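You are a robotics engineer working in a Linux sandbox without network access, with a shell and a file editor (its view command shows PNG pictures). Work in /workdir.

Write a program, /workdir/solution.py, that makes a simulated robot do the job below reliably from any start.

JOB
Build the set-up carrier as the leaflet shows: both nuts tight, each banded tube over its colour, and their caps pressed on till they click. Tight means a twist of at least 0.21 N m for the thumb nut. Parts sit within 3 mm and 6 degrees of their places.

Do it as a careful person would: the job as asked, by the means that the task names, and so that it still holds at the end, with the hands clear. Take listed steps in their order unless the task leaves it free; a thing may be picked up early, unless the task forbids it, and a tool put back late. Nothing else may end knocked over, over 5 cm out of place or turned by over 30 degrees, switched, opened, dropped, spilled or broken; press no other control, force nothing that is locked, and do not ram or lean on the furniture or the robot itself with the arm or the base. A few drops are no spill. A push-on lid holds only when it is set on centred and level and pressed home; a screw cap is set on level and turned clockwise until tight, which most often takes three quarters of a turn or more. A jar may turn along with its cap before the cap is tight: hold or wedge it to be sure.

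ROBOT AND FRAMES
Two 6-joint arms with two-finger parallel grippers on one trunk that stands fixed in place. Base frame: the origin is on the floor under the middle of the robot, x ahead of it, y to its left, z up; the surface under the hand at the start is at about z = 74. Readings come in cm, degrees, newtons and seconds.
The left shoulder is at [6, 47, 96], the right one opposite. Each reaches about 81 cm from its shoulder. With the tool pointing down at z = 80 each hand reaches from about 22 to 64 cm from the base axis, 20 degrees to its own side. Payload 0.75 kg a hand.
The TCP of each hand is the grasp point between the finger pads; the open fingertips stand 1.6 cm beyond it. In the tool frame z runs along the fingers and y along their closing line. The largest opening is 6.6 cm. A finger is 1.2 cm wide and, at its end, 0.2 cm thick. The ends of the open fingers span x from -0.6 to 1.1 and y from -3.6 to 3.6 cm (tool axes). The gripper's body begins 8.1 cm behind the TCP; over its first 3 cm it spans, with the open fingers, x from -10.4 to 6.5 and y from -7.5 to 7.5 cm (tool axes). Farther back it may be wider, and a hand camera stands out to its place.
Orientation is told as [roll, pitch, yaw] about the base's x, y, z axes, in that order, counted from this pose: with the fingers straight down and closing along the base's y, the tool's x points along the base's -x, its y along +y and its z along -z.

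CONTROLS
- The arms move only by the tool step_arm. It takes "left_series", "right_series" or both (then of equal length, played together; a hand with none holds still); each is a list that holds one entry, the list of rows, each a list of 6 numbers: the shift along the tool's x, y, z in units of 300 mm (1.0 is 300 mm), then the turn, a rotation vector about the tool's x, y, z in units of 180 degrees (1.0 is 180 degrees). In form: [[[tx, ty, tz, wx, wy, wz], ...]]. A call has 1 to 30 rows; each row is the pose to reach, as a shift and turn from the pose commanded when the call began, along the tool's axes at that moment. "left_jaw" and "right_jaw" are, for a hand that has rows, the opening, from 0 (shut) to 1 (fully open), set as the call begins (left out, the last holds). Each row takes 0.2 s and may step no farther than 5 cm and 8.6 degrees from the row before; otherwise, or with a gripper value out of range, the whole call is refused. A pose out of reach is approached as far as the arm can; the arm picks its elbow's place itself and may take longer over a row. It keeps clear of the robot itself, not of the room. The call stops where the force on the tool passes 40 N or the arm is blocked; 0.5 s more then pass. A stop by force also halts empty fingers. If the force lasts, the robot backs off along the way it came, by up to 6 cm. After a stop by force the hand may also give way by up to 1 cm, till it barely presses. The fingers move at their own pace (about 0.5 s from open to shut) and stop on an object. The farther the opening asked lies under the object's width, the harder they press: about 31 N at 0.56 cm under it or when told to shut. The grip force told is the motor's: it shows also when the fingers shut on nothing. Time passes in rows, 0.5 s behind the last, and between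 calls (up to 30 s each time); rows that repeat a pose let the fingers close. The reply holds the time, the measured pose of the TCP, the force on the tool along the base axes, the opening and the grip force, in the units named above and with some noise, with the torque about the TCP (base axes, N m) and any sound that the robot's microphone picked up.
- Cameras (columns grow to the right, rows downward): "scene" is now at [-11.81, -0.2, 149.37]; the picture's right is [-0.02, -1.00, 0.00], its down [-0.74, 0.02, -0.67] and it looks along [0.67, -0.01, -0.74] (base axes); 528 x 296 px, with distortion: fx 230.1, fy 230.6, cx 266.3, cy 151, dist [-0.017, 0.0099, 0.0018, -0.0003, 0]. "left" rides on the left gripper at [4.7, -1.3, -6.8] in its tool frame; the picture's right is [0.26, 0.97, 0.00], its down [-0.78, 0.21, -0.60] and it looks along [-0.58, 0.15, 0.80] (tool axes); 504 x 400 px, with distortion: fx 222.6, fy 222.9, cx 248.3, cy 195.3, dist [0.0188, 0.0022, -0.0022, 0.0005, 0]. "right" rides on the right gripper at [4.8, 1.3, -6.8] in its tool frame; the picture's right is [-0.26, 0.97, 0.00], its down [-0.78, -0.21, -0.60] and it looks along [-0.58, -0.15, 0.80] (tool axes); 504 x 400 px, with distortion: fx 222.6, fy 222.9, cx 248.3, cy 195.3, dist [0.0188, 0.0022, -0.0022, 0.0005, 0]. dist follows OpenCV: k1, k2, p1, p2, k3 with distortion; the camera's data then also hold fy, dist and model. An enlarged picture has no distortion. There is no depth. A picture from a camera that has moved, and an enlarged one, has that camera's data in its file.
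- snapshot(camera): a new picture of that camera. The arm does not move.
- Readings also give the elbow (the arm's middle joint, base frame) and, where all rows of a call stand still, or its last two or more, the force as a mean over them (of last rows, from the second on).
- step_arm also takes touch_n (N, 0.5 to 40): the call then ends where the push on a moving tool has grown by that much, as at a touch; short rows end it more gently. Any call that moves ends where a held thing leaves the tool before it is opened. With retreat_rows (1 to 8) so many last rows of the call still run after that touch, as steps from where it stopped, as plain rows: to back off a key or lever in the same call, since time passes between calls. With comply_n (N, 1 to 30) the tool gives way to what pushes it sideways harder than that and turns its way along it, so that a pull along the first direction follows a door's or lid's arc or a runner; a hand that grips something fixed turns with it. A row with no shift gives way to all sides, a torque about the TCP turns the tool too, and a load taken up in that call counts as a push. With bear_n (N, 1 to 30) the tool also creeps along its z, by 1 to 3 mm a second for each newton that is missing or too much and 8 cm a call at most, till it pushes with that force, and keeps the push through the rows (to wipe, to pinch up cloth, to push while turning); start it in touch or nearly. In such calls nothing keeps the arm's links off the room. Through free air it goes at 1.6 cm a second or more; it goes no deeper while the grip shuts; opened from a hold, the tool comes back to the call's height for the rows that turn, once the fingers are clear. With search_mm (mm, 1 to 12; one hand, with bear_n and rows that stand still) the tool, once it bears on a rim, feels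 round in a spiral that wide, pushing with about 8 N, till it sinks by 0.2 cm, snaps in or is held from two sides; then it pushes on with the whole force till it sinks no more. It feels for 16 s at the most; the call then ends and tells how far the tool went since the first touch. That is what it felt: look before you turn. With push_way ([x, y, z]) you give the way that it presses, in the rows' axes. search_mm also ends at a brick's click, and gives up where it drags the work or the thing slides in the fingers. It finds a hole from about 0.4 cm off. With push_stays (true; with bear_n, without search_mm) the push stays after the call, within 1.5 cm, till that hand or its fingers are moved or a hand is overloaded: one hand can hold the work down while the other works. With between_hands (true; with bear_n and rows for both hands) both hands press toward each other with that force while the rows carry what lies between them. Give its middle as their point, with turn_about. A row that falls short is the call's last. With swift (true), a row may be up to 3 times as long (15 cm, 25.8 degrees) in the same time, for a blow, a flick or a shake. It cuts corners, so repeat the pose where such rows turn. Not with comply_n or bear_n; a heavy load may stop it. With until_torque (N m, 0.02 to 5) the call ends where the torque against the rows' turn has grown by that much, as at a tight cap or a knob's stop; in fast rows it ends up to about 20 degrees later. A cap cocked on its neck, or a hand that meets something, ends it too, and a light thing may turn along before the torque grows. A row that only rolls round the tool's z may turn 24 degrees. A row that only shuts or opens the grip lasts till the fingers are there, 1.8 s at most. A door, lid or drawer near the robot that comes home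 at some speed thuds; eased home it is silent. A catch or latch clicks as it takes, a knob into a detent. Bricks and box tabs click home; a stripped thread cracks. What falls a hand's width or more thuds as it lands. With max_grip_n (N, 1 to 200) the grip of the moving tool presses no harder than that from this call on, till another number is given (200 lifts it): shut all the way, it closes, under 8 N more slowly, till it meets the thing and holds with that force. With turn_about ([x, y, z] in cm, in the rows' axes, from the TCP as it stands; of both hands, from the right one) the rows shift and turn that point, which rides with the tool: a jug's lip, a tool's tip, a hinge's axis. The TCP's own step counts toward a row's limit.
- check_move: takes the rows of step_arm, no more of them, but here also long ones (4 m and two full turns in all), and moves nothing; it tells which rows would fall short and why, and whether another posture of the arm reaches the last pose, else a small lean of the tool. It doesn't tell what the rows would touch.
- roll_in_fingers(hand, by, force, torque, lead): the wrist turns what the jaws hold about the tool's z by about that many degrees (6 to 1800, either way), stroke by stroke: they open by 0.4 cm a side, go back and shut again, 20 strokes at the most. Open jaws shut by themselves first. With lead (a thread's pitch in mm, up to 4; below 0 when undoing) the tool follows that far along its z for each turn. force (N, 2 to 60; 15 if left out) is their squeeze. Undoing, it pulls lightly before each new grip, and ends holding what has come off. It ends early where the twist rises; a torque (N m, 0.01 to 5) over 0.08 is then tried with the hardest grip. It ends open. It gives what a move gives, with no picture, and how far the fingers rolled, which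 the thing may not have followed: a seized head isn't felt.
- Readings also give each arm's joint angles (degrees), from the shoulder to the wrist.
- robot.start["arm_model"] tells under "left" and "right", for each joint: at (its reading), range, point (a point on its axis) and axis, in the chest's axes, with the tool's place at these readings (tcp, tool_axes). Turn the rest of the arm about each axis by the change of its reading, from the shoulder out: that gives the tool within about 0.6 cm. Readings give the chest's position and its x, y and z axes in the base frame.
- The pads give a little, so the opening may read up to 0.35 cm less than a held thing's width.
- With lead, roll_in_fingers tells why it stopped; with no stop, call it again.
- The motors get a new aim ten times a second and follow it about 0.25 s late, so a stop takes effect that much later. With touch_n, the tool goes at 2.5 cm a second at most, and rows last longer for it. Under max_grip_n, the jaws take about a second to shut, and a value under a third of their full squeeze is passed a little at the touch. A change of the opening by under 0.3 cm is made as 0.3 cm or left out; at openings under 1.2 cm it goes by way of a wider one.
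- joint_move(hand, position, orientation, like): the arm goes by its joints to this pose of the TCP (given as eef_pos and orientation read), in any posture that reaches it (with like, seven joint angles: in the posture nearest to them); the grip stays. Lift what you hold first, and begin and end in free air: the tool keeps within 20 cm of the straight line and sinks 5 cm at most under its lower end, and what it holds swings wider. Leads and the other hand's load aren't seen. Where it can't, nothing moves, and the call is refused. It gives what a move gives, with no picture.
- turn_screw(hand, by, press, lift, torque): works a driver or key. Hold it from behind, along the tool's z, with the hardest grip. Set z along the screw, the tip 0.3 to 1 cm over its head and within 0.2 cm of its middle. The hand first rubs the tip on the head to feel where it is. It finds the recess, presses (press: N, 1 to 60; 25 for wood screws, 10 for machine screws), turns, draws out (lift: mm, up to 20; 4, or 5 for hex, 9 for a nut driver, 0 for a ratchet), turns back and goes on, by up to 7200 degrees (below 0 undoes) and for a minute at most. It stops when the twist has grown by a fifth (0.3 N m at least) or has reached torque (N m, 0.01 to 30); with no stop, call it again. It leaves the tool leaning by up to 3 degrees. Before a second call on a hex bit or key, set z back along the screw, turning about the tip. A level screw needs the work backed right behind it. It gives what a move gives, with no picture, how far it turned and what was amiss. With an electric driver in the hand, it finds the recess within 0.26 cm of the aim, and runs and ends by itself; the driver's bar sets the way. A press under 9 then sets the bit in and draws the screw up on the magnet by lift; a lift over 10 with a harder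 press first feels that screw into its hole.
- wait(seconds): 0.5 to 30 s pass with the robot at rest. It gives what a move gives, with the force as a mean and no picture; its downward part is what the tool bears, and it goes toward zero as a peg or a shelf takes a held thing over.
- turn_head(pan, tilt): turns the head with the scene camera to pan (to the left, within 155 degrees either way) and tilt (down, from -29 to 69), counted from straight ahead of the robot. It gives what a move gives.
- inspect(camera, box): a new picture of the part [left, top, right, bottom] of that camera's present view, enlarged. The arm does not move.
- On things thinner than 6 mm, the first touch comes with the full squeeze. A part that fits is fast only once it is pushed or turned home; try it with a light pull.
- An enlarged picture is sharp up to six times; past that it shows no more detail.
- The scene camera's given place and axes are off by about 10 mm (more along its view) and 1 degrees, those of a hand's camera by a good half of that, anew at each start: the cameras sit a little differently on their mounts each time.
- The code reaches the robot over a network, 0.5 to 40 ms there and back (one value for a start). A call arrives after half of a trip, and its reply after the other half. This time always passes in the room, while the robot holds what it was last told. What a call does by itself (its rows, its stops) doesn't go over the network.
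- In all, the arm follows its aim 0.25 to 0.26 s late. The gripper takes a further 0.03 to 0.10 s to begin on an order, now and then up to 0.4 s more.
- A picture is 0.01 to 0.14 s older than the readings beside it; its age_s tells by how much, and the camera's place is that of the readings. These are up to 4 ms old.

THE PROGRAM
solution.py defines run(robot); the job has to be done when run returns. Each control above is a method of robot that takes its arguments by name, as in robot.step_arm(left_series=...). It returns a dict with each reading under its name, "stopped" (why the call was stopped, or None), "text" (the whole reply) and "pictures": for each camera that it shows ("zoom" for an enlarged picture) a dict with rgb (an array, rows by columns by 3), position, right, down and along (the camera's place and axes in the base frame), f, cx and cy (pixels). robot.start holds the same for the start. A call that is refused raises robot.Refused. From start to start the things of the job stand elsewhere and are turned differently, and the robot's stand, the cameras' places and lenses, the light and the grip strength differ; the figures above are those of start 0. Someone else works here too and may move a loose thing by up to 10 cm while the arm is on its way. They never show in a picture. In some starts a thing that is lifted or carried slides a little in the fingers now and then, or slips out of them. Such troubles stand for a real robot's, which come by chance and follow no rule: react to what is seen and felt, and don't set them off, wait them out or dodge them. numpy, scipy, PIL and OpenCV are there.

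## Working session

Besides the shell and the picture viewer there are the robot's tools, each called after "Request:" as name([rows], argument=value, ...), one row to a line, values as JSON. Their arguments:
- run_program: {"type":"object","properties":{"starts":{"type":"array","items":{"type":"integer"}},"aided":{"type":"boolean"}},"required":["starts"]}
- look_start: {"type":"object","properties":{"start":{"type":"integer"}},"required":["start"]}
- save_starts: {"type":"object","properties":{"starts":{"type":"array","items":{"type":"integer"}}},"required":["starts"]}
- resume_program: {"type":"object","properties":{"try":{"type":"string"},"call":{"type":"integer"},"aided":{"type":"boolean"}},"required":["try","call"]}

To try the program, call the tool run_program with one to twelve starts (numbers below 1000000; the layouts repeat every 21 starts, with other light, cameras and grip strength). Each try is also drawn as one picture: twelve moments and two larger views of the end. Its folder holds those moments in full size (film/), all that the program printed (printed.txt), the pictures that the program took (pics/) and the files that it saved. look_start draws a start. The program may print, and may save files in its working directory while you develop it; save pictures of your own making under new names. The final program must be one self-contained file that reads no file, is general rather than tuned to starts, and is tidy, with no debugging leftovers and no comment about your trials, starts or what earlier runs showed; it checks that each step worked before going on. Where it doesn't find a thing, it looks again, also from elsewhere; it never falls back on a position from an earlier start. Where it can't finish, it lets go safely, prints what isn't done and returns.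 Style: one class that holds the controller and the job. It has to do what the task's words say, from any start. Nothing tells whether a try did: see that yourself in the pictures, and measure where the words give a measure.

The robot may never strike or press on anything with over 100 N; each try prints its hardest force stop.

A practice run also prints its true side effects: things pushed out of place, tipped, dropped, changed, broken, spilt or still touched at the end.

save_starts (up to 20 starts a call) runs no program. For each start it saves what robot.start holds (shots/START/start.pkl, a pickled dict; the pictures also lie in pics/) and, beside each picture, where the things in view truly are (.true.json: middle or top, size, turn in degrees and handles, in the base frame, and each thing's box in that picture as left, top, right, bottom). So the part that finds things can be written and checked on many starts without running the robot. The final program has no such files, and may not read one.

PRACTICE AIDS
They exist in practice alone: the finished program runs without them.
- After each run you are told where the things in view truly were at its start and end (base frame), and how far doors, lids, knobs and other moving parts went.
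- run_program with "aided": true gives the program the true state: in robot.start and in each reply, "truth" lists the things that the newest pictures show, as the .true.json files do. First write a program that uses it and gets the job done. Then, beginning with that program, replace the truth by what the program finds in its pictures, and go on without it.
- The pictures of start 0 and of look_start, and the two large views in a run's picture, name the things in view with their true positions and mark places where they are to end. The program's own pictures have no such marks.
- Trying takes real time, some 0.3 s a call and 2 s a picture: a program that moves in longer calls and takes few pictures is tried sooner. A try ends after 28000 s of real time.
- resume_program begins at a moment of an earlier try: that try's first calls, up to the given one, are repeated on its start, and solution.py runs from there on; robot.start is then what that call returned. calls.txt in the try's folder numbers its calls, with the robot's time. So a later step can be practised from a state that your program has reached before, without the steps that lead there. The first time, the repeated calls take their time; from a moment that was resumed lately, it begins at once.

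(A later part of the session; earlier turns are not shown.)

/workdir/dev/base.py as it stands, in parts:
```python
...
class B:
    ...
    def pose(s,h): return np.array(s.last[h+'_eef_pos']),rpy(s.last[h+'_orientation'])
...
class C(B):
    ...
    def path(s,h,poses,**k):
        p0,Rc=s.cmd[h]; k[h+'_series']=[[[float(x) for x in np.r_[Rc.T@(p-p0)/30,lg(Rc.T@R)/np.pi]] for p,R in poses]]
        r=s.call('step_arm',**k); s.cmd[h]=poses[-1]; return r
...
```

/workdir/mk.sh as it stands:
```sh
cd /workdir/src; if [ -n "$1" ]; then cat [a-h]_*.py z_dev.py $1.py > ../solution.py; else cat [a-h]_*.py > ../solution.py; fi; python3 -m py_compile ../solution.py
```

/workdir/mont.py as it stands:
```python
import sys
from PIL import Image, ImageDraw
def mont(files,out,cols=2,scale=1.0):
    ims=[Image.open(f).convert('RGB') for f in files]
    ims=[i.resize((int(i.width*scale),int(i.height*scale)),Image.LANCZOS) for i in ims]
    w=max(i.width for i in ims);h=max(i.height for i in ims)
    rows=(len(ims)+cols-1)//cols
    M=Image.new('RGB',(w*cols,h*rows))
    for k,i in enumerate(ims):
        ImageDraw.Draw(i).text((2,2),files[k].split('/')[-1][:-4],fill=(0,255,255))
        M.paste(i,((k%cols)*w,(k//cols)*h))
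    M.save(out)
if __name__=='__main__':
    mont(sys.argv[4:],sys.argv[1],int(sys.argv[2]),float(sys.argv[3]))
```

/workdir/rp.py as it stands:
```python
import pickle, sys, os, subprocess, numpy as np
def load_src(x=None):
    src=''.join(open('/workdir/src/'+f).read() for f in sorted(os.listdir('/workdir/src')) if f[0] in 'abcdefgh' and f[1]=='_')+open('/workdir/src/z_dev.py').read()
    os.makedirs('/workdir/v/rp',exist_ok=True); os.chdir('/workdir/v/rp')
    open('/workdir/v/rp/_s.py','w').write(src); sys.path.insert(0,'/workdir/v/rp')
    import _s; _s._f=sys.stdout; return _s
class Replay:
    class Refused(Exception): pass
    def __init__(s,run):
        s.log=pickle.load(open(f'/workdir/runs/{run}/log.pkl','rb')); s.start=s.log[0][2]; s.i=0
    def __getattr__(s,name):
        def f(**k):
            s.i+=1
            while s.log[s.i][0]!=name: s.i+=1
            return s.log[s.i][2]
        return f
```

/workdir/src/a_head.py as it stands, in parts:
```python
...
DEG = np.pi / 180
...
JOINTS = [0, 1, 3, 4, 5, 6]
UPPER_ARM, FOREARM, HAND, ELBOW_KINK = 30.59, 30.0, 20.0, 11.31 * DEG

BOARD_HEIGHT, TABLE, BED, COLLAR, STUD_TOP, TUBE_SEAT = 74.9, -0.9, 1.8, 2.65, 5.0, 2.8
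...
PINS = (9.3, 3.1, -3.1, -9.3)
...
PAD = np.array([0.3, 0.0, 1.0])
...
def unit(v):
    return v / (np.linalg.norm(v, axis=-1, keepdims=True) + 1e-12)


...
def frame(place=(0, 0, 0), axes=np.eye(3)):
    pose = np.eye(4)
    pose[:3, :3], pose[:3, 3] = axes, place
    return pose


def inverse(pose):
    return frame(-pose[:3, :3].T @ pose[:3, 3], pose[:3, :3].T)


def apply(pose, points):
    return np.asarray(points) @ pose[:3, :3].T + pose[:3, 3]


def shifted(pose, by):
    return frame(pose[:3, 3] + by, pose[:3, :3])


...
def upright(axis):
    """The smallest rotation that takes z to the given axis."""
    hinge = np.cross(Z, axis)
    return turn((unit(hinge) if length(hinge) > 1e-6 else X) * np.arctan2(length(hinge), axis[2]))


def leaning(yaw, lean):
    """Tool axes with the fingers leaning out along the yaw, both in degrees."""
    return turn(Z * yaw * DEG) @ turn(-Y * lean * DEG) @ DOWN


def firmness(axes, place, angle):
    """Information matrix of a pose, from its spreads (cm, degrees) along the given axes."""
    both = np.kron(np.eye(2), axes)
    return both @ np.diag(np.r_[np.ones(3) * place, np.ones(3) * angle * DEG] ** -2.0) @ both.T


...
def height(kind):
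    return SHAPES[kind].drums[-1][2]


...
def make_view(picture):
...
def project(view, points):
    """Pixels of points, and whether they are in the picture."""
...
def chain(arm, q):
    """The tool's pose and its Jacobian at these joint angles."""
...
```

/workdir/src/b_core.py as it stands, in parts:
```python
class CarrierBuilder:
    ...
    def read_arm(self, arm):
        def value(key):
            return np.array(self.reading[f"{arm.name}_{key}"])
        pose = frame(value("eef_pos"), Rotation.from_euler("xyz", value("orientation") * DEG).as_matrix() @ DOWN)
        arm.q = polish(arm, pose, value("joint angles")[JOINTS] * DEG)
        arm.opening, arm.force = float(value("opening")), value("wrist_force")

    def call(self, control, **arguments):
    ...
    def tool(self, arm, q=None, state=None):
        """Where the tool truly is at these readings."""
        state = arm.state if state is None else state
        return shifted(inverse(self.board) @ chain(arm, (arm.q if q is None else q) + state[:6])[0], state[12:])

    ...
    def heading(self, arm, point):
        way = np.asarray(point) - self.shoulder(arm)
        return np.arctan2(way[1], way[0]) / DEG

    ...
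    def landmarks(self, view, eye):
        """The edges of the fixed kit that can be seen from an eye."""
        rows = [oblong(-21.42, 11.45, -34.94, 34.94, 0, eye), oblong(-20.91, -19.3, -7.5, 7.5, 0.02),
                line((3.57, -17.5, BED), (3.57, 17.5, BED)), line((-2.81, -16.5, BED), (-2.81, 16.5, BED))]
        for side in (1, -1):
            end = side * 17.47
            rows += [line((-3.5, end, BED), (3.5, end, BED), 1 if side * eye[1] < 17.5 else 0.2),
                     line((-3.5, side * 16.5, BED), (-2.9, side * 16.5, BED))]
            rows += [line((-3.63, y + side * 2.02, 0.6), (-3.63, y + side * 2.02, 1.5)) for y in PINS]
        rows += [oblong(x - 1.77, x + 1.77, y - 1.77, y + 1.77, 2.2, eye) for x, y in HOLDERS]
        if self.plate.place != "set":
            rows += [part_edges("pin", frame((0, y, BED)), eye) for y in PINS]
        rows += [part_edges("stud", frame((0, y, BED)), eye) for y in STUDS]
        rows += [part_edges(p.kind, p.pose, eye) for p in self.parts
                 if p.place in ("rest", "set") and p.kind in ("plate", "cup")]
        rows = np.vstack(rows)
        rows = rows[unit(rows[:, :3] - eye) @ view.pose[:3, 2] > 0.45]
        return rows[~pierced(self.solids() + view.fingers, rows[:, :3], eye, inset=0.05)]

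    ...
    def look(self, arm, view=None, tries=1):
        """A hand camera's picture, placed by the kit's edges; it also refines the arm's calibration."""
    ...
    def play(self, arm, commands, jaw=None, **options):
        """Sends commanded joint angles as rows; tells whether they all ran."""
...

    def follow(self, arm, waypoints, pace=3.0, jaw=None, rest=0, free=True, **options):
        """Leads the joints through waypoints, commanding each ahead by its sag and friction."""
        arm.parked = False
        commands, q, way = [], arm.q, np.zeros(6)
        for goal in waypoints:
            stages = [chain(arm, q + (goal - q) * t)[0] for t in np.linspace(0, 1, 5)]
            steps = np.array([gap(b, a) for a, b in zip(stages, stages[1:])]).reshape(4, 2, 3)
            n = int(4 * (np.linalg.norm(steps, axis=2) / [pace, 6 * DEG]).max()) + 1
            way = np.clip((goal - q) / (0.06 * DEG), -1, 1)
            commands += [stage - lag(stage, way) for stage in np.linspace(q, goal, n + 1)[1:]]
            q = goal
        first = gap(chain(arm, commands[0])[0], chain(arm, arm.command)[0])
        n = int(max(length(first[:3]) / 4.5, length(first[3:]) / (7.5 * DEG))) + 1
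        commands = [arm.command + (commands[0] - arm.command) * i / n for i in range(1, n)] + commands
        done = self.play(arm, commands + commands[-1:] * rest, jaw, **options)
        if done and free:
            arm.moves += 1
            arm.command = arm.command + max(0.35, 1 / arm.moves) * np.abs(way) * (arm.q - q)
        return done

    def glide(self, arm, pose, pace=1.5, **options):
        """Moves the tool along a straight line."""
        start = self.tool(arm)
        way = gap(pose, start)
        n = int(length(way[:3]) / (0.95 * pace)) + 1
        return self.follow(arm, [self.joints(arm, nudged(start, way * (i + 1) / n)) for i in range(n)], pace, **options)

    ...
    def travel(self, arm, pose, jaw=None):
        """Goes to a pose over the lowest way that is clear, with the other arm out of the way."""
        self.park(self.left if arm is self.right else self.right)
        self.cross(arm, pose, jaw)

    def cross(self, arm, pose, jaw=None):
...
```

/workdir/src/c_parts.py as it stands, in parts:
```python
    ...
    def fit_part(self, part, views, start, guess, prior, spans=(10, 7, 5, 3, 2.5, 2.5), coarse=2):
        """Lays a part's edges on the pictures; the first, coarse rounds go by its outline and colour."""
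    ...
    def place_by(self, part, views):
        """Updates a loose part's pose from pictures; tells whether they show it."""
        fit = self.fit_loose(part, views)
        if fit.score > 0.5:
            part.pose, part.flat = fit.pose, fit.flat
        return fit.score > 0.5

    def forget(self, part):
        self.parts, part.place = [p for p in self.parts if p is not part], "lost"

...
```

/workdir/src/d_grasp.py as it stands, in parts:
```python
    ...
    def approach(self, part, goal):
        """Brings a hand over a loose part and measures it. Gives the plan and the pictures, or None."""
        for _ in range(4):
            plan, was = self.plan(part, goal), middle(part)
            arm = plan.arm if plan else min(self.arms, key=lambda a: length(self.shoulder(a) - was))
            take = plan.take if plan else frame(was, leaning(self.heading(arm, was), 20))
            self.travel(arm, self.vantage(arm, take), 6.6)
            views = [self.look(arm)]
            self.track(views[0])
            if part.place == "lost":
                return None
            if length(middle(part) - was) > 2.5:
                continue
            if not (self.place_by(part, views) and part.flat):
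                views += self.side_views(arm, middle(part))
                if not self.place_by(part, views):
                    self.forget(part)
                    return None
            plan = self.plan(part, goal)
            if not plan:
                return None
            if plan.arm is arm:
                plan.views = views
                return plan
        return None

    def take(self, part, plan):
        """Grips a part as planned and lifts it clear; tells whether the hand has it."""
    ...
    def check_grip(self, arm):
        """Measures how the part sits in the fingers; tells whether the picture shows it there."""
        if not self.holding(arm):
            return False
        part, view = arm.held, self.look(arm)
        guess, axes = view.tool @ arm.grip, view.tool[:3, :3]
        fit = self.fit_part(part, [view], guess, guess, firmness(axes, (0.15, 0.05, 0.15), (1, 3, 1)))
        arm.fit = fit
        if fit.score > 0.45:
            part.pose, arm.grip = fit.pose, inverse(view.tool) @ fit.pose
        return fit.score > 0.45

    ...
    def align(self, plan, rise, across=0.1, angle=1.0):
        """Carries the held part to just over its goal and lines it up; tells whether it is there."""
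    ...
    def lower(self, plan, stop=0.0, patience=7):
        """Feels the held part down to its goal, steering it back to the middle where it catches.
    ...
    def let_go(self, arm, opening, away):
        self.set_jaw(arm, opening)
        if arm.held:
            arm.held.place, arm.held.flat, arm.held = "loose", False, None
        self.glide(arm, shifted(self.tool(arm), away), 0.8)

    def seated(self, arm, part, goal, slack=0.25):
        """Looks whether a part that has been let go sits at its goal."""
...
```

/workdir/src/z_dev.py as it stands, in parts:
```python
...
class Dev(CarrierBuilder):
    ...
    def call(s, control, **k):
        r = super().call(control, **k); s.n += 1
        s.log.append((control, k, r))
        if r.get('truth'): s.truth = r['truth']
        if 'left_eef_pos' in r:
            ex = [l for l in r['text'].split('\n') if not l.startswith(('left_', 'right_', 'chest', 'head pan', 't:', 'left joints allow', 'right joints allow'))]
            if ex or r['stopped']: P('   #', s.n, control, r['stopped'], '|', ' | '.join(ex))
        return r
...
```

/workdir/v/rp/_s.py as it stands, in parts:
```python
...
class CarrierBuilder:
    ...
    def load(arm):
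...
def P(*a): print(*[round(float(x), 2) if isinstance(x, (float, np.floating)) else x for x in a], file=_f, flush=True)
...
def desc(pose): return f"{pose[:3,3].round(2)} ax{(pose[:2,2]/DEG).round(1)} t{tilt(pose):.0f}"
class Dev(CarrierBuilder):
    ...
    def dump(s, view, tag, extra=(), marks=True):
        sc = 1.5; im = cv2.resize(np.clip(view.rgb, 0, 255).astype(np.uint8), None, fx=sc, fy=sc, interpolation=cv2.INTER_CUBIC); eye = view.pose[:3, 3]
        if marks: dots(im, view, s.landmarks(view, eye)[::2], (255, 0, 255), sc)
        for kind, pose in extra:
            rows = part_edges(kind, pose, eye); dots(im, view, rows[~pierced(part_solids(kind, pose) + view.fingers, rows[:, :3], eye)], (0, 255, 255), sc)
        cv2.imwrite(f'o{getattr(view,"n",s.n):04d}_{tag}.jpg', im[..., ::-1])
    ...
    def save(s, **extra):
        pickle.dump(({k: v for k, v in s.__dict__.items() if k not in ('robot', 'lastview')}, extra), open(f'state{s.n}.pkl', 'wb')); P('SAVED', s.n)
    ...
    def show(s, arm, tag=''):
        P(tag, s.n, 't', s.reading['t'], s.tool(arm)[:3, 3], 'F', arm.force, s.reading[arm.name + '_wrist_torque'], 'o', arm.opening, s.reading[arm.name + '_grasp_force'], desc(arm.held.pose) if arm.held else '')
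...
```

```bash
cd /workdir && python3 - <<'EOF'
import re
def sub(f,a,b,n=1):
    s=open(f).read(); assert s.count(a)>=1,(f,a); open(f,'w').write(s.replace(a,b) if n==0 else s.replace(a,b,n))
B='src/b_core.py'; D='src/d_grasp.py'; A='src/a_head.py'; C='src/c_parts.py'
sub(B,'''if p.place in ("rest", "set") and p.kind in ("plate", "cup")]''','''if (p.kind, p.place) in (("plate", "rest"), ("cup", "set"))]''')
sub(B,'''arm.opening, arm.force = float(value("opening")), value("wrist_force")''','''arm.opening, arm.force, arm.torque = float(value("opening")), value("wrist_force"), value("wrist_torque")''')
sub(B,"jaw=None, rest=0, free=True, **options):","jaw=None, rest=0, free=True, spin=6.0, **options):")
sub(B,"/ [pace, 6 * DEG])","/ [pace, spin * DEG])")
sub(A,"UPPER_ARM, FOREARM,","STIFFNESS = np.array([80, 160, 120, 40, 40, 25]) * 100.0\nUPPER_ARM, FOREARM,")
sub(D,'''            if not (self.place_by(part, views) and part.flat):''','''            if part.place != "loose":
                if not self.confirm(part, views):
                    self.forget(part)
                    return None
            elif not (self.place_by(part, views) and part.flat):''')
sub(C,'''    def forget(self, part):''','''    def confirm(self, tube, views):
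        """Measures how a tube leans in its holder or cup; tells whether it is there."""
        seat = frame(tube.pose[:3, 3])
        foot = np.eye(6)
        foot[:3, 3:] = np.cross(np.eye(3), -Z * height("tube") / 2).T
        fit = self.fit_part(tube, views, tube.pose, seat, foot.T @ firmness(np.eye(3), (0.1, 0.1, 0.02), 1.5) @ foot)
        self.fit = fit
        if fit.share > 0.4:
            tube.pose = frame(seat[:3, 3], upright(unit(apply(fit.pose, Z * height("tube")) - seat[:3, 3])))
        return fit.share > 0.4

    def forget(self, part):''')
sub(D,'''        part, view = arm.held, self.look(arm)
''','''        part, view = arm.held, self.look(arm)
        arm.view = view
''')
EOF
cat > src/x7.py <<'EOF'
RESUME=['014_start4/state258.pkl']
def tau(d,a):
    J=chain(a,a.q)[1]; return J.T@np.r_[a.force/100,a.torque]
def main(d):
    a=d.left; d.plate.place='set'
    for p in d.parts:
        if p.kind=='nut' and p.pose[2,3]>2: p.place='set'
    d.call('wait',seconds=0.5)
    d.glide(a,shifted(d.tool(a),Z*4))
    for lean,pt in ((0,(-13,18,0)),(30,(-13,2,0))):
        R=leaning(d.heading(a,pt),lean); T=frame(np.array(pt)-R@(0.36,0,1.6),R)
        d.travel(a,shifted(T,Z*2),0); d.glide(a,shifted(T,-Z*0.3),0.4,free=False,rest=2); d.show(a)
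        q0=a.q; c0=a.command; t0=tau(d,a); p0=apply(d.tool(a),PAD)
        J=chain(a,q0)[1]
        for F in (4,8,12,16,20,24,0):
            c=c0+J.T@np.r_[0,0,-F,0,0,0]/STIFFNESS
            d.play(a,[c]*4); dq=(a.q-q0)-(c-c0)
            P(F,'F',a.force,'dc',(c-c0)/DEG,'dq',(a.q-q0)/DEG,'dtau',tau(d,a)-t0,'K',((tau(d,a)-t0)/dq)[[1,2,4]],'tip',apply(d.tool(a),PAD)-p0)
        d.glide(a,shifted(T,Z*3))
    tube=d.tubes[0]; goal=frame((0,PINS[3],TUBE_SEAT))
    plan=d.approach(tube,goal); a=plan.arm; P('confirm',d.fit.share,desc(d.fit.pose),d.fit.spread); d.dump(d.lastview,'tube',[('tube',d.fit.pose)])
    P(d.take(tube,plan))
    d.align(plan,4.9,0.08,0.7); d.save(plan=plan)
    P('above',d.lower(plan,-0.6,6)); d.check_grip(a)
    d.let_go(a,3.9,Z*5.5); d.seated(a,tube,goal); P([t for t in d.truth if 'tube' in t['name']]); d.save()
EOF
sh mk.sh x7
```

```text
(no output)
```

Request:
resume_program(try="014_start4", call=258, aided=true)

```text
start 4: the program ran to its end; ended at 528 s after 57 calls; force stops 2, the hardest at 44 N; side effects: none; picture: runs/016_start4/film.png
truly, at the start (base frame, cm): short yellow cup middle [67.7, 30.5, 77.2], turned -95.0 degrees; short yellow cup middle [60.0, 30.0, 77.6], turned -90.0 degrees; short yellow cup middle [64.5, -5.1, 77.6], turned -76.0 degrees; short yellow cup middle [45.1, 32.7, 77.6], turned 103.0 degrees; keeper plate middle [40.5, -1.0, 76.6], turned -90.0 degrees; blue-banded master tube middle [52.5, -24.5, 80.4], turned -90.0 degrees; white-banded master tube middle [60.5, -24.5, 80.4], turned -90.0 degrees; green-banded master tube middle [52.5, -31.5, 80.4], turned -90.0 degrees; orange-banded master tube middle [60.5, -31.5, 80.4], turned -90.0 degrees; thumb nut middle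 [35.0, 28.3, 75.7], turned 61.0 degrees; thumb nut middle [52.2, 24.0, 75.7], turned 51.0 degrees; small red cap middle [33.1, 1.6, 75.6], turned 29.0 degrees; small red cap middle [31.8, -36.8, 75.2], turned -65.0 degrees; small red cap middle [31.8, -6.0, 75.3], turned -120.0 degrees; small red cap middle [65.2, -14.1, 75.6], turned -84.0 degrees; black hose plug middle [60.6, -63.1, 74.7], turned -90.0 degrees
truly, at the end (base frame, cm): short yellow cup middle [54.0, -4.1, 79.4], turned -109.0 degrees; short yellow cup middle [54.0, 2.1, 79.4], turned -116.0 degrees; short yellow cup middle [54.0, -10.3, 79.4], turned -89.0 degrees; short yellow cup middle [54.1, 8.3, 79.4], turned 84.0 degrees; keeper plate middle [54.0, -1.0, 77.8], turned -90.0 degrees; blue-banded master tube middle [50.8, -14.3, 79.8], turned 11.0 degrees; white-banded master tube middle [60.5, -24.5, 80.4], turned -90.0 degrees; green-banded master tube middle [52.5, -31.5, 80.4], turned -90.0 degrees; orange-banded master tube middle [60.5, -31.5, 80.4], turned -90.0 degrees; thumb nut middle [35.0, 28.3, 75.7], turned 61.0 degrees; thumb nut middle [54.0, 14.5, 78.9], turned 176.0 degrees; small red cap middle [33.1, 1.6, 75.6], turned 29.0 degrees; small red cap middle [31.7, -36.8, 75.1], turned -64.0 degrees; small red cap middle [31.7, -6.0, 75.3], turned -120.0 degrees; small red cap middle [65.2, -14.1, 75.6], turned -84.0 degrees; set-up carrier middle [54.0, -1.0, 77.4], turned -90.0 degrees
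truly, parts that move: brown mailer right inner wall turns from 90 (shut) to 0 (open) degrees: 0 at the start, 0 to 0 on the way, 0 at the end
```

```bash
cd /workdir && cat runs/016_start4/out.txt | cut -c1-420
```

```text
 262 t 465.2 [-12.72  17.73   1.48] F [ 2.3 -2.   7.6] [0.09, 0.13, -0.05] o 0.0 23.8 
4 F [ 2.2 -2.6 12.6] dc [ 0.    0.67  0.44  0.03 -0.01 -0.  ] dq [-0.05 -0.04  0.09  0.13 -0.15 -0.02] dtau [ 0.14 -2.32 -1.21  0.07  0.01  0.1 ] K [189.38 200.95  -4.43] tip [ 0.   -0.   -0.01]
8 F [-1.7  1.9 18.8] dc [ 0.    1.33  0.88  0.07 -0.02 -0.  ] dq [-0.05 -0.05  0.09  0.13 -0.14 -0.02] dtau [-0.26 -4.24 -0.51  0.01  1.02  0.09] K [ 175.61   37.31 -500.8 ] tip [ 0. -0.  0.]
12 F [ 4.1 -3.3 27.1] dc [ 0.    2.    1.32  0.1  -0.03 -0.  ] dq [-0.07 -0.09  0.19  0.13 -0.3  -0.04] dtau [-0.2  -9.25 -5.1  -0.08 -0.16  0.1 ] K [254.09 260.33  34.18] tip [ 0.01  0.01 -0.01]
16 F [ 2.2 -2.  30. ] dc [ 0.    2.67  1.76  0.13 -0.05 -0.  ] dq [-0.07 -0.09  0.19  0.13 -0.3  -0.04] dtau [ -0.07 -10.36  -5.08   0.     0.09   0.1 ] K [215.57 186.28 -21.06] tip [ 0.01  0.01 -0.01]
20 F [ 4.7 -2.4 37.3] dc [ 0.    3.33  2.2   0.17 -0.06 -0.  ] dq [-0.16 -0.09  0.2   0.39 -0.3  -0.29] dtau [ -0.67 -14.06  -7.48  -0.28  -0.21   0.09] K [235.13 215.11  48.25] tip [ 0.02  0.01 -0.01]
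   # 268 step_arm stopped in row 2 (left hand): the force on the tool passed its limit at 44 N (the readings are from after the stop); the commanded pose is now the measured one | stops so far: 1, the hardest at 44 N | stopped in row 2 (left hand): the force on the tool passed its limit at 44 N (the readings are from after the stop); the commanded pose is now the measured one
24 F [ 0.  -1.1 -0.2] dc [ 0.    4.    2.63  0.2  -0.07 -0.  ] dq [-0.05 -0.14  0.32  0.39 -0.37 -0.18] dtau [0.29 3.95 2.57 0.2  0.32 0.1 ] K [-54.67 -63.64 -60.02] tip [-0.08 -0.03 -0.02]
   # 269 step_arm None | stops so far: 1, the hardest at 44 N
0 F [-3.5  1.9  7.4] dc [0. 0. 0. 0. 0. 0.] dq [-0.05 -0.09  0.22  0.26 -0.33 -0.2 ] dtau [0.15 1.28 2.59 0.39 1.21 0.24] K [-821.    666.43 -211.7 ] tip [-0.02 -0.02 -0.02]
   # 270 step_arm None | stops so far: 1, the hardest at 44 N
   # 271 step_arm None | stops so far: 1, the hardest at 44 N
   # 272 step_arm None | stops so far: 1, the hardest at 44 N
 272 t 480.1 [-13.27   2.25   1.7 ] F [-6.   7.8  7.5] [0.15, 0.11, -0.02] o 0.0 0.0 
   # 273 step_arm None | stops so far: 1, the hardest at 44 N
4 F [-5.3  7.6 13.7] dc [0.   0.82 0.62 0.01 0.57 0.  ] dq [-0.02  0.07 -0.18  0.18  0.2  -0.28] dtau [-0.23 -3.96 -2.51 -0.05 -0.99 -0.01] K [302.89 180.75 152.23] tip [ 0.02 -0.02 -0.01]
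   # 274 step_arm None | stops so far: 1, the hardest at 44 N
8 F [-1.8  1.9 20.7] dc [0.   1.65 1.24 0.02 1.14 0.  ] dq [ 0.04  0.09 -0.21 -0.37  0.21  0.37] dtau [ 0.1  -9.03 -7.01 -0.05 -2.59 -0.02] K [333.16 275.9  160.09] tip [ 0.03 -0.03 -0.01]
   # 275 step_arm None | stops so far: 1, the hardest at 44 N
12 F [ 0.1  1.9 23.9] dc [0.   2.47 1.86 0.03 1.71 0.  ] dq [ 0.18  0.08 -0.25 -1.49  0.36  1.37] dtau [ -0.8  -11.1   -8.48  -0.17  -3.09  -0.  ] K [265.81 229.49 130.55] tip [ 0.01 -0.02  0.  ]
   # 276 step_arm None | stops so far: 1, the hardest at 44 N
16 F [-3.8  4.4 31.7] dc [0.   3.3  2.49 0.04 2.28 0.  ] dq [ 0.16  0.09 -0.26 -1.46  0.36  1.51] dtau [  0.15 -15.24  -9.9   -0.05  -3.61   0.01] K [272.37 206.77 107.66] tip [ 0.02 -0.01 -0.01]
   # 277 step_arm None | stops so far: 1, the hardest at 44 N
20 F [ 1.5 -0.6 34.9] dc [0.   4.12 3.11 0.05 2.85 0.  ] dq [ 0.14  0.08 -0.25 -1.28  0.36  1.23] dtau [ -0.65 -18.12 -13.25  -0.13  -4.81   0.06] K [256.86 225.86 110.77] tip [ 0.02 -0.02  0.  ]
   # 278 step_arm stopped in row 3 (left hand): the force on the tool passed its limit at 41 N (the readings are from after the stop); the commanded pose is now the measured one | stops so far: 2, the hardest at 44 N | stopped in row 3 (left hand): the force on the tool passed its limit at 41 N (the readings are from after the stop); the commanded pose is now the measured one
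24 F [ 1.4 -3.3 -0.6] dc [0.   4.94 3.73 0.06 3.42 0.  ] dq [ 0.04  0.1  -0.24 -0.37  0.26  0.56] dtau [ 0.37  1.98 -2.39  0.07 -1.59  0.03] K [-23.45  34.49  28.85] tip [ 0.03 -0.04 -0.  ]
   # 279 step_arm None | stops so far: 2, the hardest at 44 N
0 F [-7.1  7.7  7.9] dc [0. 0. 0. 0. 0. 0.] dq [ 0.04  0.18 -0.35 -0.64  0.05  0.46] dtau [ 0.57 -0.37 -0.17  0.03 -0.19 -0.03] K [-115.32   27.57 -211.96] tip [ 0.12 -0.1   0.01]
   # 280 step_arm None | stops so far: 2, the hardest at 44 N
 plan tube [ -1.5 -23.5   0. ] ax[0. 0.] t0 -> right yaw26 lean8 roll0 z7.20 st49.1 | yaw37 lean8 roll0 z10.00 st58.2 [ 0.  -9.3  2.8] True 0.45 0.21
   # 281 step_arm None | stops so far: 2, the hardest at 44 N
   # 282 step_arm None | stops so far: 2, the hardest at 44 N
 plan tube [ -1.5 -23.5   0. ] ax[-0.1 -0.2] t0 -> right yaw26 lean8 roll0 z7.20 st49.0 | yaw37 lean8 roll0 z10.00 st58.2 [ 0.  -9.3  2.8] True 0.46 0.19
confirm 0.61 [ -1.44 -23.48  -0.  ] ax[-0.4 -0.3] t1 [0.03 0.02 0.02 0.   0.01 0.03]
   # 284 step_arm None | stops so far: 2, the hardest at 44 N
   # 285 step_arm None | stops so far: 2, the hardest at 44 N
   # 286 step_arm None | stops so far: 2, the hardest at 44 N
   # 287 step_arm None | stops so far: 2, the hardest at 44 N
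   # 288 step_arm None | stops so far: 2, the hardest at 44 N
   # 289 step_arm None | stops so far: 2, the hardest at 44 N
  grip 290 True 0.54 0.54 o 2.4 in [1.65 0.1  8.24] d [0.07 0.1  0.01] [-1.26 -0.9   0.21] sp [0.02 0.01 0.02] [ -1.58 -23.58   0.01] ax[ 1.6 -0.7] t2 ERR [-0.03 -0.05 -0.09] true t1
   # 291 step_arm None | stops so far: 2, the hardest at 44 N
True
   # 292 step_arm None | stops so far: 2, the hardest at 44 N
  look 293 r 0.50/540 [ 0.2 -9.2 17.3] d [-0.07  0.03 -0.03] [-0.    0.16  0.11]
  grip 293 True 0.6 0.6 o 2.4 in [1.54 0.08 8.25] d [-0.1  -0.02  0.01] [ 0.9   0.16 -0.15] sp [0.01 0.01 0.01] [ 0.06 -9.26  8.88] ax[-0.5 -0.5] t1 ERR [ 0.01 -0.01 -0.02] true t1
   # 294 step_arm None | stops so far: 2, the hardest at 44 N
  look 295 r 0.51/501 [ 0.2 -9.1 16. ] d [0.   0.01 0.02] [0.04 0.01 0.03]
  grip 295 True 0.47 0.47 o 2.4 in [1.91 0.05 8.19] d [ 0.37 -0.03 -0.06] [-2.64  0.16  0.47] sp [0.02 0.01 0.01] [-0.27 -9.52  7.64] ax[2.2 1.7] t3 ERR [-0.05 -0.05  0.03] true t0
   # 296 step_arm None | stops so far: 2, the hardest at 44 N
   # 297 step_arm None | stops so far: 2, the hardest at 44 N
   # 298 step_arm None | stops so far: 2, the hardest at 44 N
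  look 299 r 0.52/539 [ 0.2 -9.2 15.9] d [ 0.02 -0.01 -0.04] [ 0.01  0.04 -0.03]
  grip 299 True 0.5 0.5 o 2.4 in [2.1  0.04 8.14] d [ 0.19 -0.01 -0.05] [-0.88  0.14  0.19] sp [0.02 0.01 0.01] [-0.18 -9.49  7.55] ax[0.9 0.7] t1 ERR [-0.1  -0.13 -0.05] true t3
   # 300 step_arm None | stops so far: 2, the hardest at 44 N
   # 301 step_arm None | stops so far: 2, the hardest at 44 N
   # 302 step_arm None | stops so far: 2, the hardest at 44 N
  look 303 r 0.51/559 [ 0.3 -9.1 16.2] d [ 0.01 -0.01  0.01] [-0.01 -0.02  0.  ]
  grip 303 True 0.49 0.49 o 2.4 in [2.1  0.03 8.14] d [-0. -0.  0.] [ 0.01  0.02 -0.  ] sp [0.01 0.01 0.01] [ 0.1  -9.29  7.77] ax[-0.2 -0.1] t0 ERR [-0.12 -0.2  -0.03] true t4
SAVED 303
   # 304 step_arm None | stops so far: 2, the hardest at 44 N
   # 305 step_arm None | stops so far: 2, the hardest at 44 N
   # 306 step_arm None | stops so far: 2, the hardest at 44 N
   # 307 step_arm None | stops so far: 2, the hardest at 44 N
   # 308 step_arm None | stops so far: 2, the hardest at 44 N
   # 309 step_arm None | stops so far: 2, the hardest at 44 N
   # 310 step_arm None | stops so far: 2, the hardest at 44 N
  lower (0.08 0.06 4.39|7) (0.30 0.23 4.40|8) (0.14 0.08 4.40|1) (0.14 0.09 4.38|8) (0.03 -0.01 4.38|4) (0.11 0.06 4.37|10) (0.06 0.02 4.38|3)
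   end 310 t 522.8 [ 0.09 -9.23 15.58] F [7.2 4.4 3.4] [0.12, -0.18, 0.06] o 2.4 30.2 [ 0.06 -9.28  7.18] ax[-1.2 -1. ] t2
above 4.38
  look 311 r 0.54/558 [ 0.1 -9.2 15.6] d [0.02 0.02 0.02] [ 0.05 -0.04  0.01]
  grip 311 True 0.49 0.49 o 2.4 in [2.06 0.01 8.13] d [-0.04 -0.02 -0.01] [ 0.17  0.18 -0.04] sp [0.02 0.01 0.01] [ 0.12 -9.25  7.21] ax[-1.5 -1. ] t2 ERR [-0.12 -0.15  0.01] true t6
   # 312 step_arm None | stops so far: 2, the hardest at 44 N
   # 313 step_arm None | stops so far: 2, the hardest at 44 N
   # 314 step_arm None | stops so far: 2, the hardest at 44 N
  look 315 r 0.50/460 [-0.6 -9.7 24.1] d [-0.02 -0.02 -0.08] [-0.09  0.12 -0.03]
 SEATED 315 tube False [-0.51 -9.45  2.78] ax[ 1.6 -0.1] t2 0.3 0.3 ERR [2.84 3.85 3.38] true t142
[{'name': 'blue-banded master tube', 'centre': [50.8, -14.3, 79.8], 'size': [2.5, 2.4, 11.0], 'yaw': 11.0, 'tilt': 142, 'foot_top_z': [74.5, 85.1]}, {'name': 'white-banded master tube', 'centre': [60.5, -24.5, 80.4], 'size': [2.5, 2.4, 11.0], 'yaw': -90.0, 'tilt': 0, 'foot_top_z': [74.9, 85.9]}, {'name': 'green-banded master tube', 'centre': [52.5, -31.5, 80.4], 'size': [2.5, 2.4, 11.0], 'yaw': -90.0, 'tilt': 0, 'foo
SAVED 315
real 229.84 cpu 2.72 calls 315
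```

```bash
cd /workdir && ls runs/016_start4/*.jpg; python3 mont.py v/a.png 2 1.0 runs/016_start4/o0283_tube.jpg runs/016_start4/o0290_grip.jpg runs/016_start4/o0293_grip.jpg runs/016_start4/o0303_grip.jpg
```

```text
runs/016_start4/o0283_tube.jpg
runs/016_start4/o0290_grip.jpg
runs/016_start4/o0293_grip.jpg
runs/016_start4/o0293_look.jpg
runs/016_start4/o0295_grip.jpg
runs/016_start4/o0295_look.jpg
runs/016_start4/o0299_grip.jpg
runs/016_start4/o0299_look.jpg
runs/016_start4/o0303_grip.jpg
runs/016_start4/o0303_look.jpg
runs/016_start4/o0311_grip.jpg
runs/016_start4/o0311_look.jpg
runs/016_start4/o0315_look.jpg
runs/016_start4/o0315_seated.jpg
```

View /workdir/v/a.png

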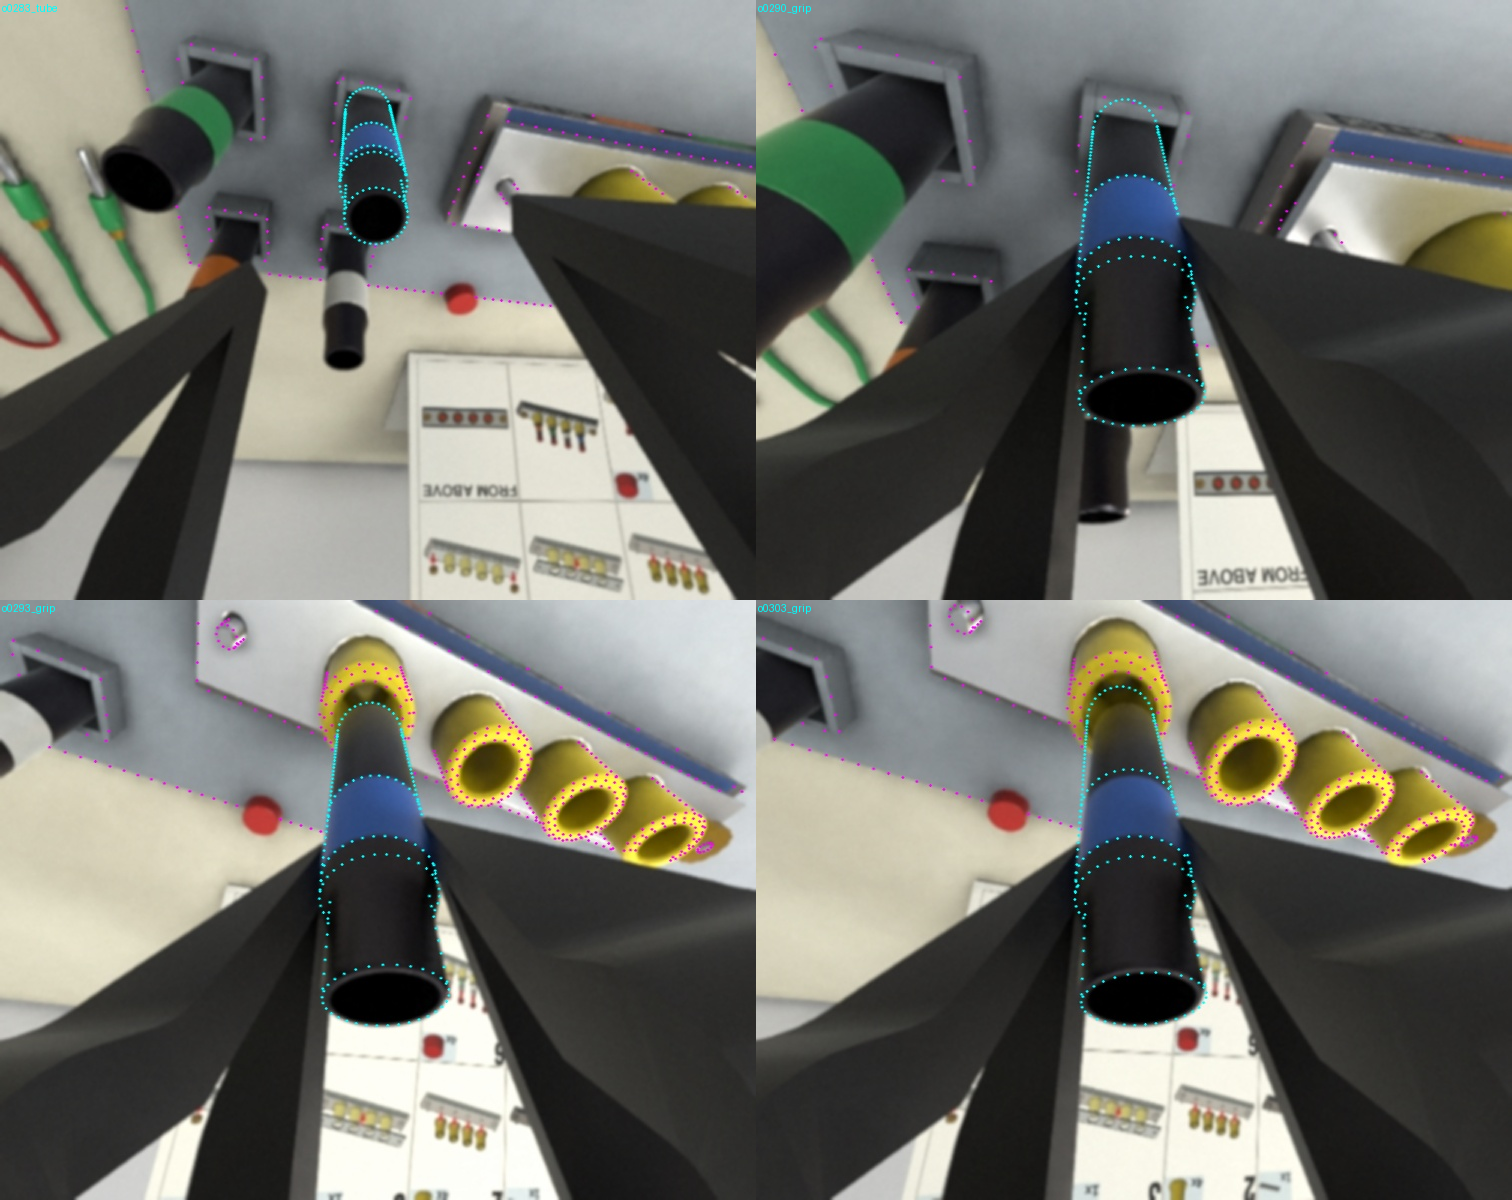

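```bash
cd /workdir && cat > dev/k2.py <<'EOF'
import sys,re,pickle; sys.path.insert(0,'/workdir')
from rp import *
S=load_src(); from _s import *
log=pickle.load(open('/workdir/runs/016_start4/log.pkl','rb'))
ims=[]
for n,box in ((293,(190,30,330,300)),(303,(190,30,330,300)),(283,(20,0,300,270))):
    im=log[n-258][2]['pictures']['right']['rgb'][box[1]:box[3],box[0]:box[2]]
    im=(255*(im/255.)**0.55).astype(np.uint8)
    ims.append(cv2.resize(im,None,fx=3.3,fy=3.3,interpolation=cv2.INTER_CUBIC))
cv2.imwrite('/workdir/v/a.png',np.hstack(ims)[...,::-1])
EOF
python3 dev/k2.py
```

```text
(no output)
```

View /workdir/v/a.png

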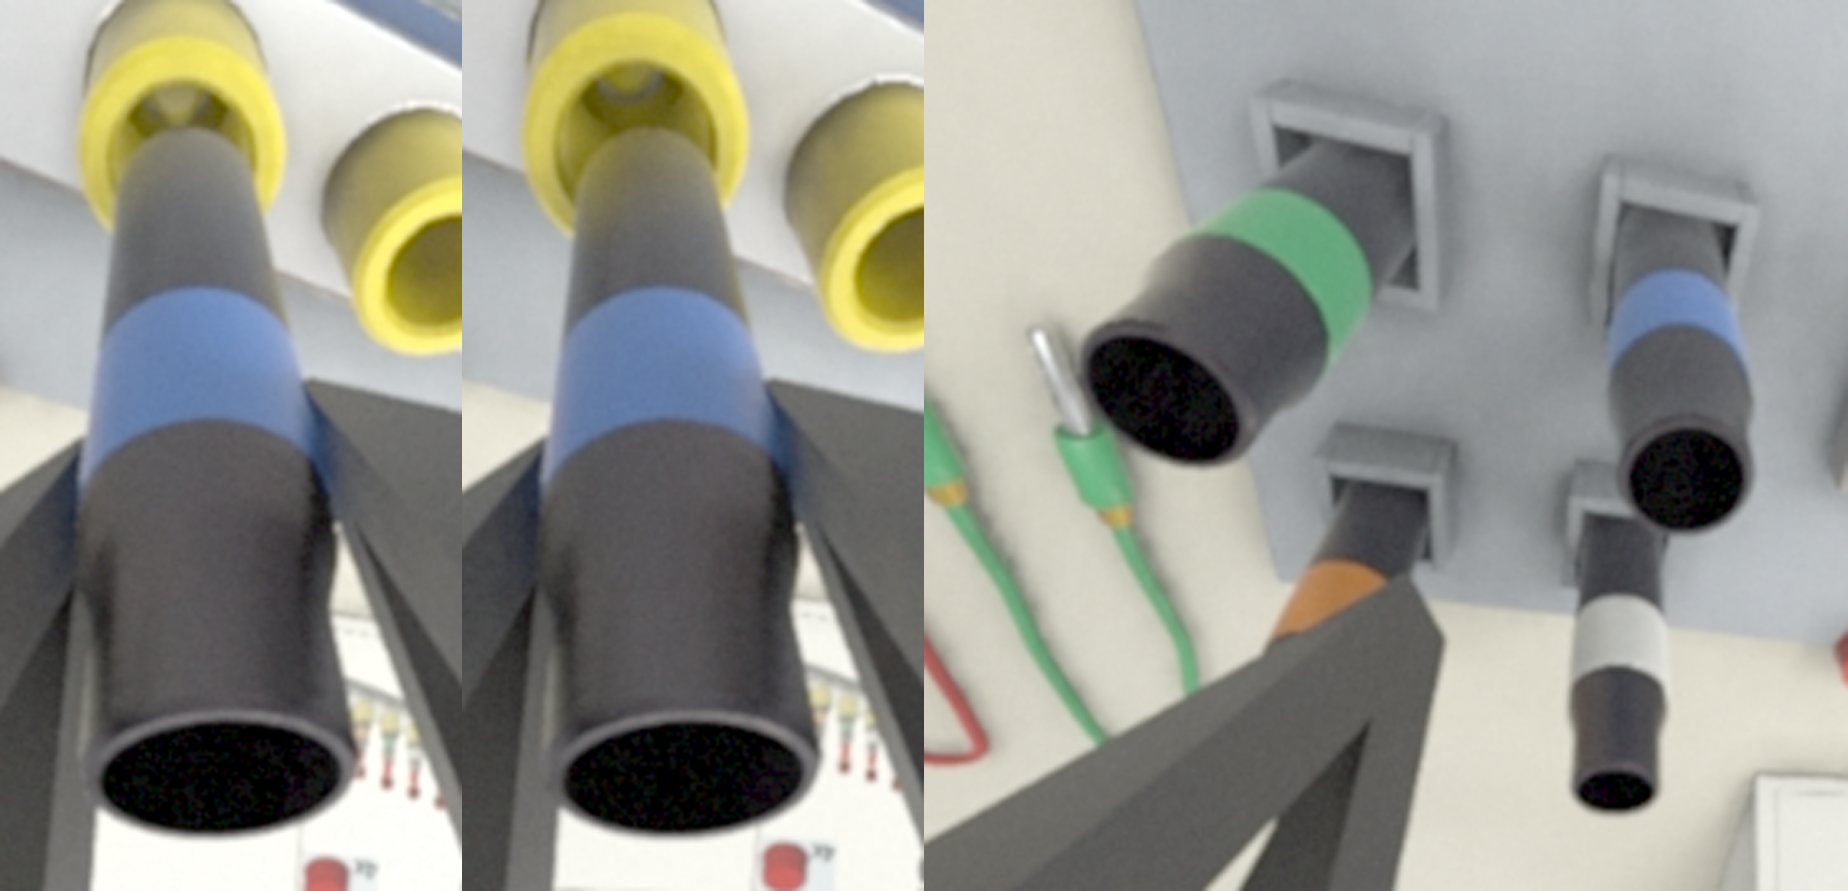

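```bash
cd /workdir && cat > src/x8.py <<'EOF'
RESUME=['014_start4/state258.pkl']
def main(d):
    a=d.left; d.plate.place='set'
    for p in d.parts:
        if p.kind=='nut' and p.pose[2,3]>2: p.place='set'
    d.call('wait',seconds=0.5)
    d.glide(a,shifted(d.tool(a),Z*4))
    tube=d.tubes[0]; goal=frame((0,PINS[3],TUBE_SEAT))
    plan=d.approach(tube,goal); a=plan.arm
    P(d.take(tube,plan))
    V=[]
    for yaw in (26,-10):
        d.travel(a,frame((-9,-20,14),leaning(yaw,8))); v=d.look(a); V.append((v,v.tool@a.grip))
        z=make_view(d.call('inspect',camera='right',box=[150,40,370,215])['pictures']['zoom']); z.pose=v.pose@inverse(make_view(d.log[-2][2]['pictures']['right']).pose)@z.pose; z.fingers=v.fingers; V.append((z,v.tool@a.grip))
    d.travel(a,frame((-12,-4,13),leaning(60,8))); v=d.look(a); V.append((v,v.tool@a.grip))
    d.cross(d.left,frame((-12,6,9),leaning(-70,30)),6.6); v=d.look(d.left); V.append((v,tube.pose))
    uv=project(v,apply(tube.pose,Z*4))[0].astype(int)
    z=make_view(d.call('inspect',camera='left',box=[int(uv[0]-150),int(max(uv[1]-120,0)),int(uv[0]+150),int(uv[1]+120)])['pictures']['zoom']); z.pose=v.pose@inverse(make_view(d.log[-2][2]['pictures']['left']).pose)@z.pose; z.fingers=v.fingers; V.append((z,tube.pose))
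    d.cross(d.left,frame((-2,9,10),leaning(-40,5)),6.6); v=d.look(d.left); V.append((v,tube.pose))
    uv=project(v,np.array([0,9.3,6.5]))[0].astype(int)
    z=make_view(d.call('inspect',camera='left',box=[int(uv[0]-75),int(max(uv[1]-60,0)),int(uv[0]+75),int(uv[1]+60)])['pictures']['zoom']); z.pose=v.pose@inverse(make_view(d.log[-2][2]['pictures']['left']).pose)@z.pose; z.fingers=v.fingers; V.append((z,tube.pose))
    pickle.dump(V,open('V.pkl','wb')); P(d.truth)
    for i,(v,p) in enumerate(V): cv2.imwrite(f'v{i}.png',(255*(np.clip(v.rgb,0,255)/255.)**0.7).astype(np.uint8)[...,::-1])
EOF
sed -i "s/'left joints allow', 'right joints allow'/'left joints allow', 'right joints allow', 'stops so far'/" src/z_dev.py; sed -i 's/np.array(\[80, 160, 120, 40, 40, 25\]) \* 100.0/np.array([200, 240, 210, 100, 110, 25]) * 100.0/' src/a_head.py; sh mk.sh x8
```

```text
(no output)
```

Request:
resume_program(try="014_start4", call=258, aided=true)

```text
start 4: the program ran to its end; ended at 490 s after 26 calls; force stops 0; side effects: sp tube0 is still touched; picture: runs/017_start4/film.png
truly, at the start (base frame, cm): short yellow cup middle [67.7, 30.5, 77.2], turned -95.0 degrees; short yellow cup middle [60.0, 30.0, 77.6], turned -90.0 degrees; short yellow cup middle [64.5, -5.1, 77.6], turned -76.0 degrees; short yellow cup middle [45.1, 32.7, 77.6], turned 103.0 degrees; keeper plate middle [40.5, -1.0, 76.6], turned -90.0 degrees; blue-banded master tube middle [52.5, -24.5, 80.4], turned -90.0 degrees; white-banded master tube middle [60.5, -24.5, 80.4], turned -90.0 degrees; green-banded master tube middle [52.5, -31.5, 80.4], turned -90.0 degrees; orange-banded master tube middle [60.5, -31.5, 80.4], turned -90.0 degrees; thumb nut middle [35.0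, 28.3, 75.7], turned 61.0 degrees; thumb nut middle [52.2, 24.0, 75.7], turned 51.0 degrees; small red cap middle [33.1, 1.6, 75.6], turned 29.0 degrees; small red cap middle [31.8, -36.8, 75.2], turned -65.0 degrees; small red cap middle [31.8, -6.0, 75.3], turned -120.0 degrees; small red cap middle [65.2, -14.1, 75.6], turned -84.0 degrees; black hose plug middle [60.6, -63.1, 74.7], turned -90.0 degrees
truly, at the end (base frame, cm): short yellow cup middle [54.0, -4.1, 79.4], turned -109.0 degrees; short yellow cup middle [54.0, 2.1, 79.4], turned -116.0 degrees; short yellow cup middle [54.0, -10.3, 79.4], turned -89.0 degrees; short yellow cup middle [54.0, 8.3, 79.4], turned 84.0 degrees; keeper plate middle [54.0, -1.1, 77.8], turned -90.0 degrees; blue-banded master tube middle [47.7, -10.7, 84.9], turned -67.0 degrees; white-banded master tube middle [60.5, -24.5, 80.4], turned -90.0 degrees; green-banded master tube middle [52.5, -31.5, 80.4], turned -90.0 degrees; orange-banded master tube middle [60.5, -31.5, 80.4], turned -90.0 degrees; thumb nut middle [35.0, 28.3, 75.7], turned 61.0 degrees; thumb nut middle [54.0, 14.5, 78.9], turned 176.0 degrees; small red cap middle [33.1, 1.6, 75.6], turned 29.0 degrees; small red cap middle [31.7, -36.8, 75.1], turned -64.0 degrees; small red cap middle [31.8, -6.0, 75.3], turned -120.0 degrees; small red cap middle [65.2, -14.1, 75.6], turned -84.0 degrees; carrier kit board middle [49.0, -1.0, 75.5], turned -90.0 degrees
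truly, parts that move: brown mailer right inner wall turns from 90 (shut) to 0 (open) degrees: 0 at the start, 0 to 0 on the way, 0 at the end
```

```bash
cd /workdir && cat runs/017_start4/out.txt | cut -c1-300; python3 mont.py v/a.png 3 1.0 runs/017_start4/v{1,3,5,6,7,8}.png; python3 -c "
from PIL import Image; print(Image.open('/workdir/v/a.png').size)"
```

```text
 plan tube [ -1.5 -23.5   0. ] ax[0. 0.] t0 -> right yaw26 lean8 roll0 z7.20 st49.1 | yaw37 lean8 roll0 z10.00 st58.2 [ 0.  -9.3  2.8] True 0.45 0.27
 plan tube [ -1.5 -23.5   0. ] ax[-0.  -0.2] t0 -> right yaw26 lean8 roll0 z7.20 st49.1 | yaw37 lean8 roll0 z10.00 st58.2 [ 0.  -9.3  2.8] True 0.46 0.26
  grip 268 True 0.58 0.58 o 2.38 in [ 1.39 -0.03  8.2 ] d [ 0.09 -0.03  0.08] [-1.27  0.17  0.19] sp [0.02 0.01 0.01] [ -1.58 -23.57  -0.06] ax[1.2 0.3] t1 ERR [ 0.03 -0.04 -0.07] true t0
True
  look 277 r 0.55/281 [-12.1  -4.1  12.9] d [-0.07  0.04 -0.01] [ 0.01  0.12 -0.1 ]
   # 282 step_arm stopped in row 9 (right hand): the arm was blocked; the commanded pose is now the measured one | stopped in row 9 (right hand): the arm was blocked; the commanded pose is now the measured one
  look 283 l 0.68/521 [-7.4  4.6 11. ] d [0.11 0.06 0.1 ] [ 0.05 -0.2  -0.  ]
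[{'name': 'short yellow cup', 'centre': [54.0, -4.1, 79.4], 'size': [5.0, 5.0, 5.5], 'yaw': -109.0, 'tilt': 0, 'foot_top_z': [76.7, 82.2]}, {'name': 'short yellow cup', 'centre': [54.0, 2.1, 79.4], 'size': [5.0, 5.0, 5.5], 'yaw': -116.0, 'tilt': 0, 'foot_top_z': [76.7, 82.2]}, {'name': 'short yellow
real 76.76 cpu 1.98 calls 284
(1512, 800)
```

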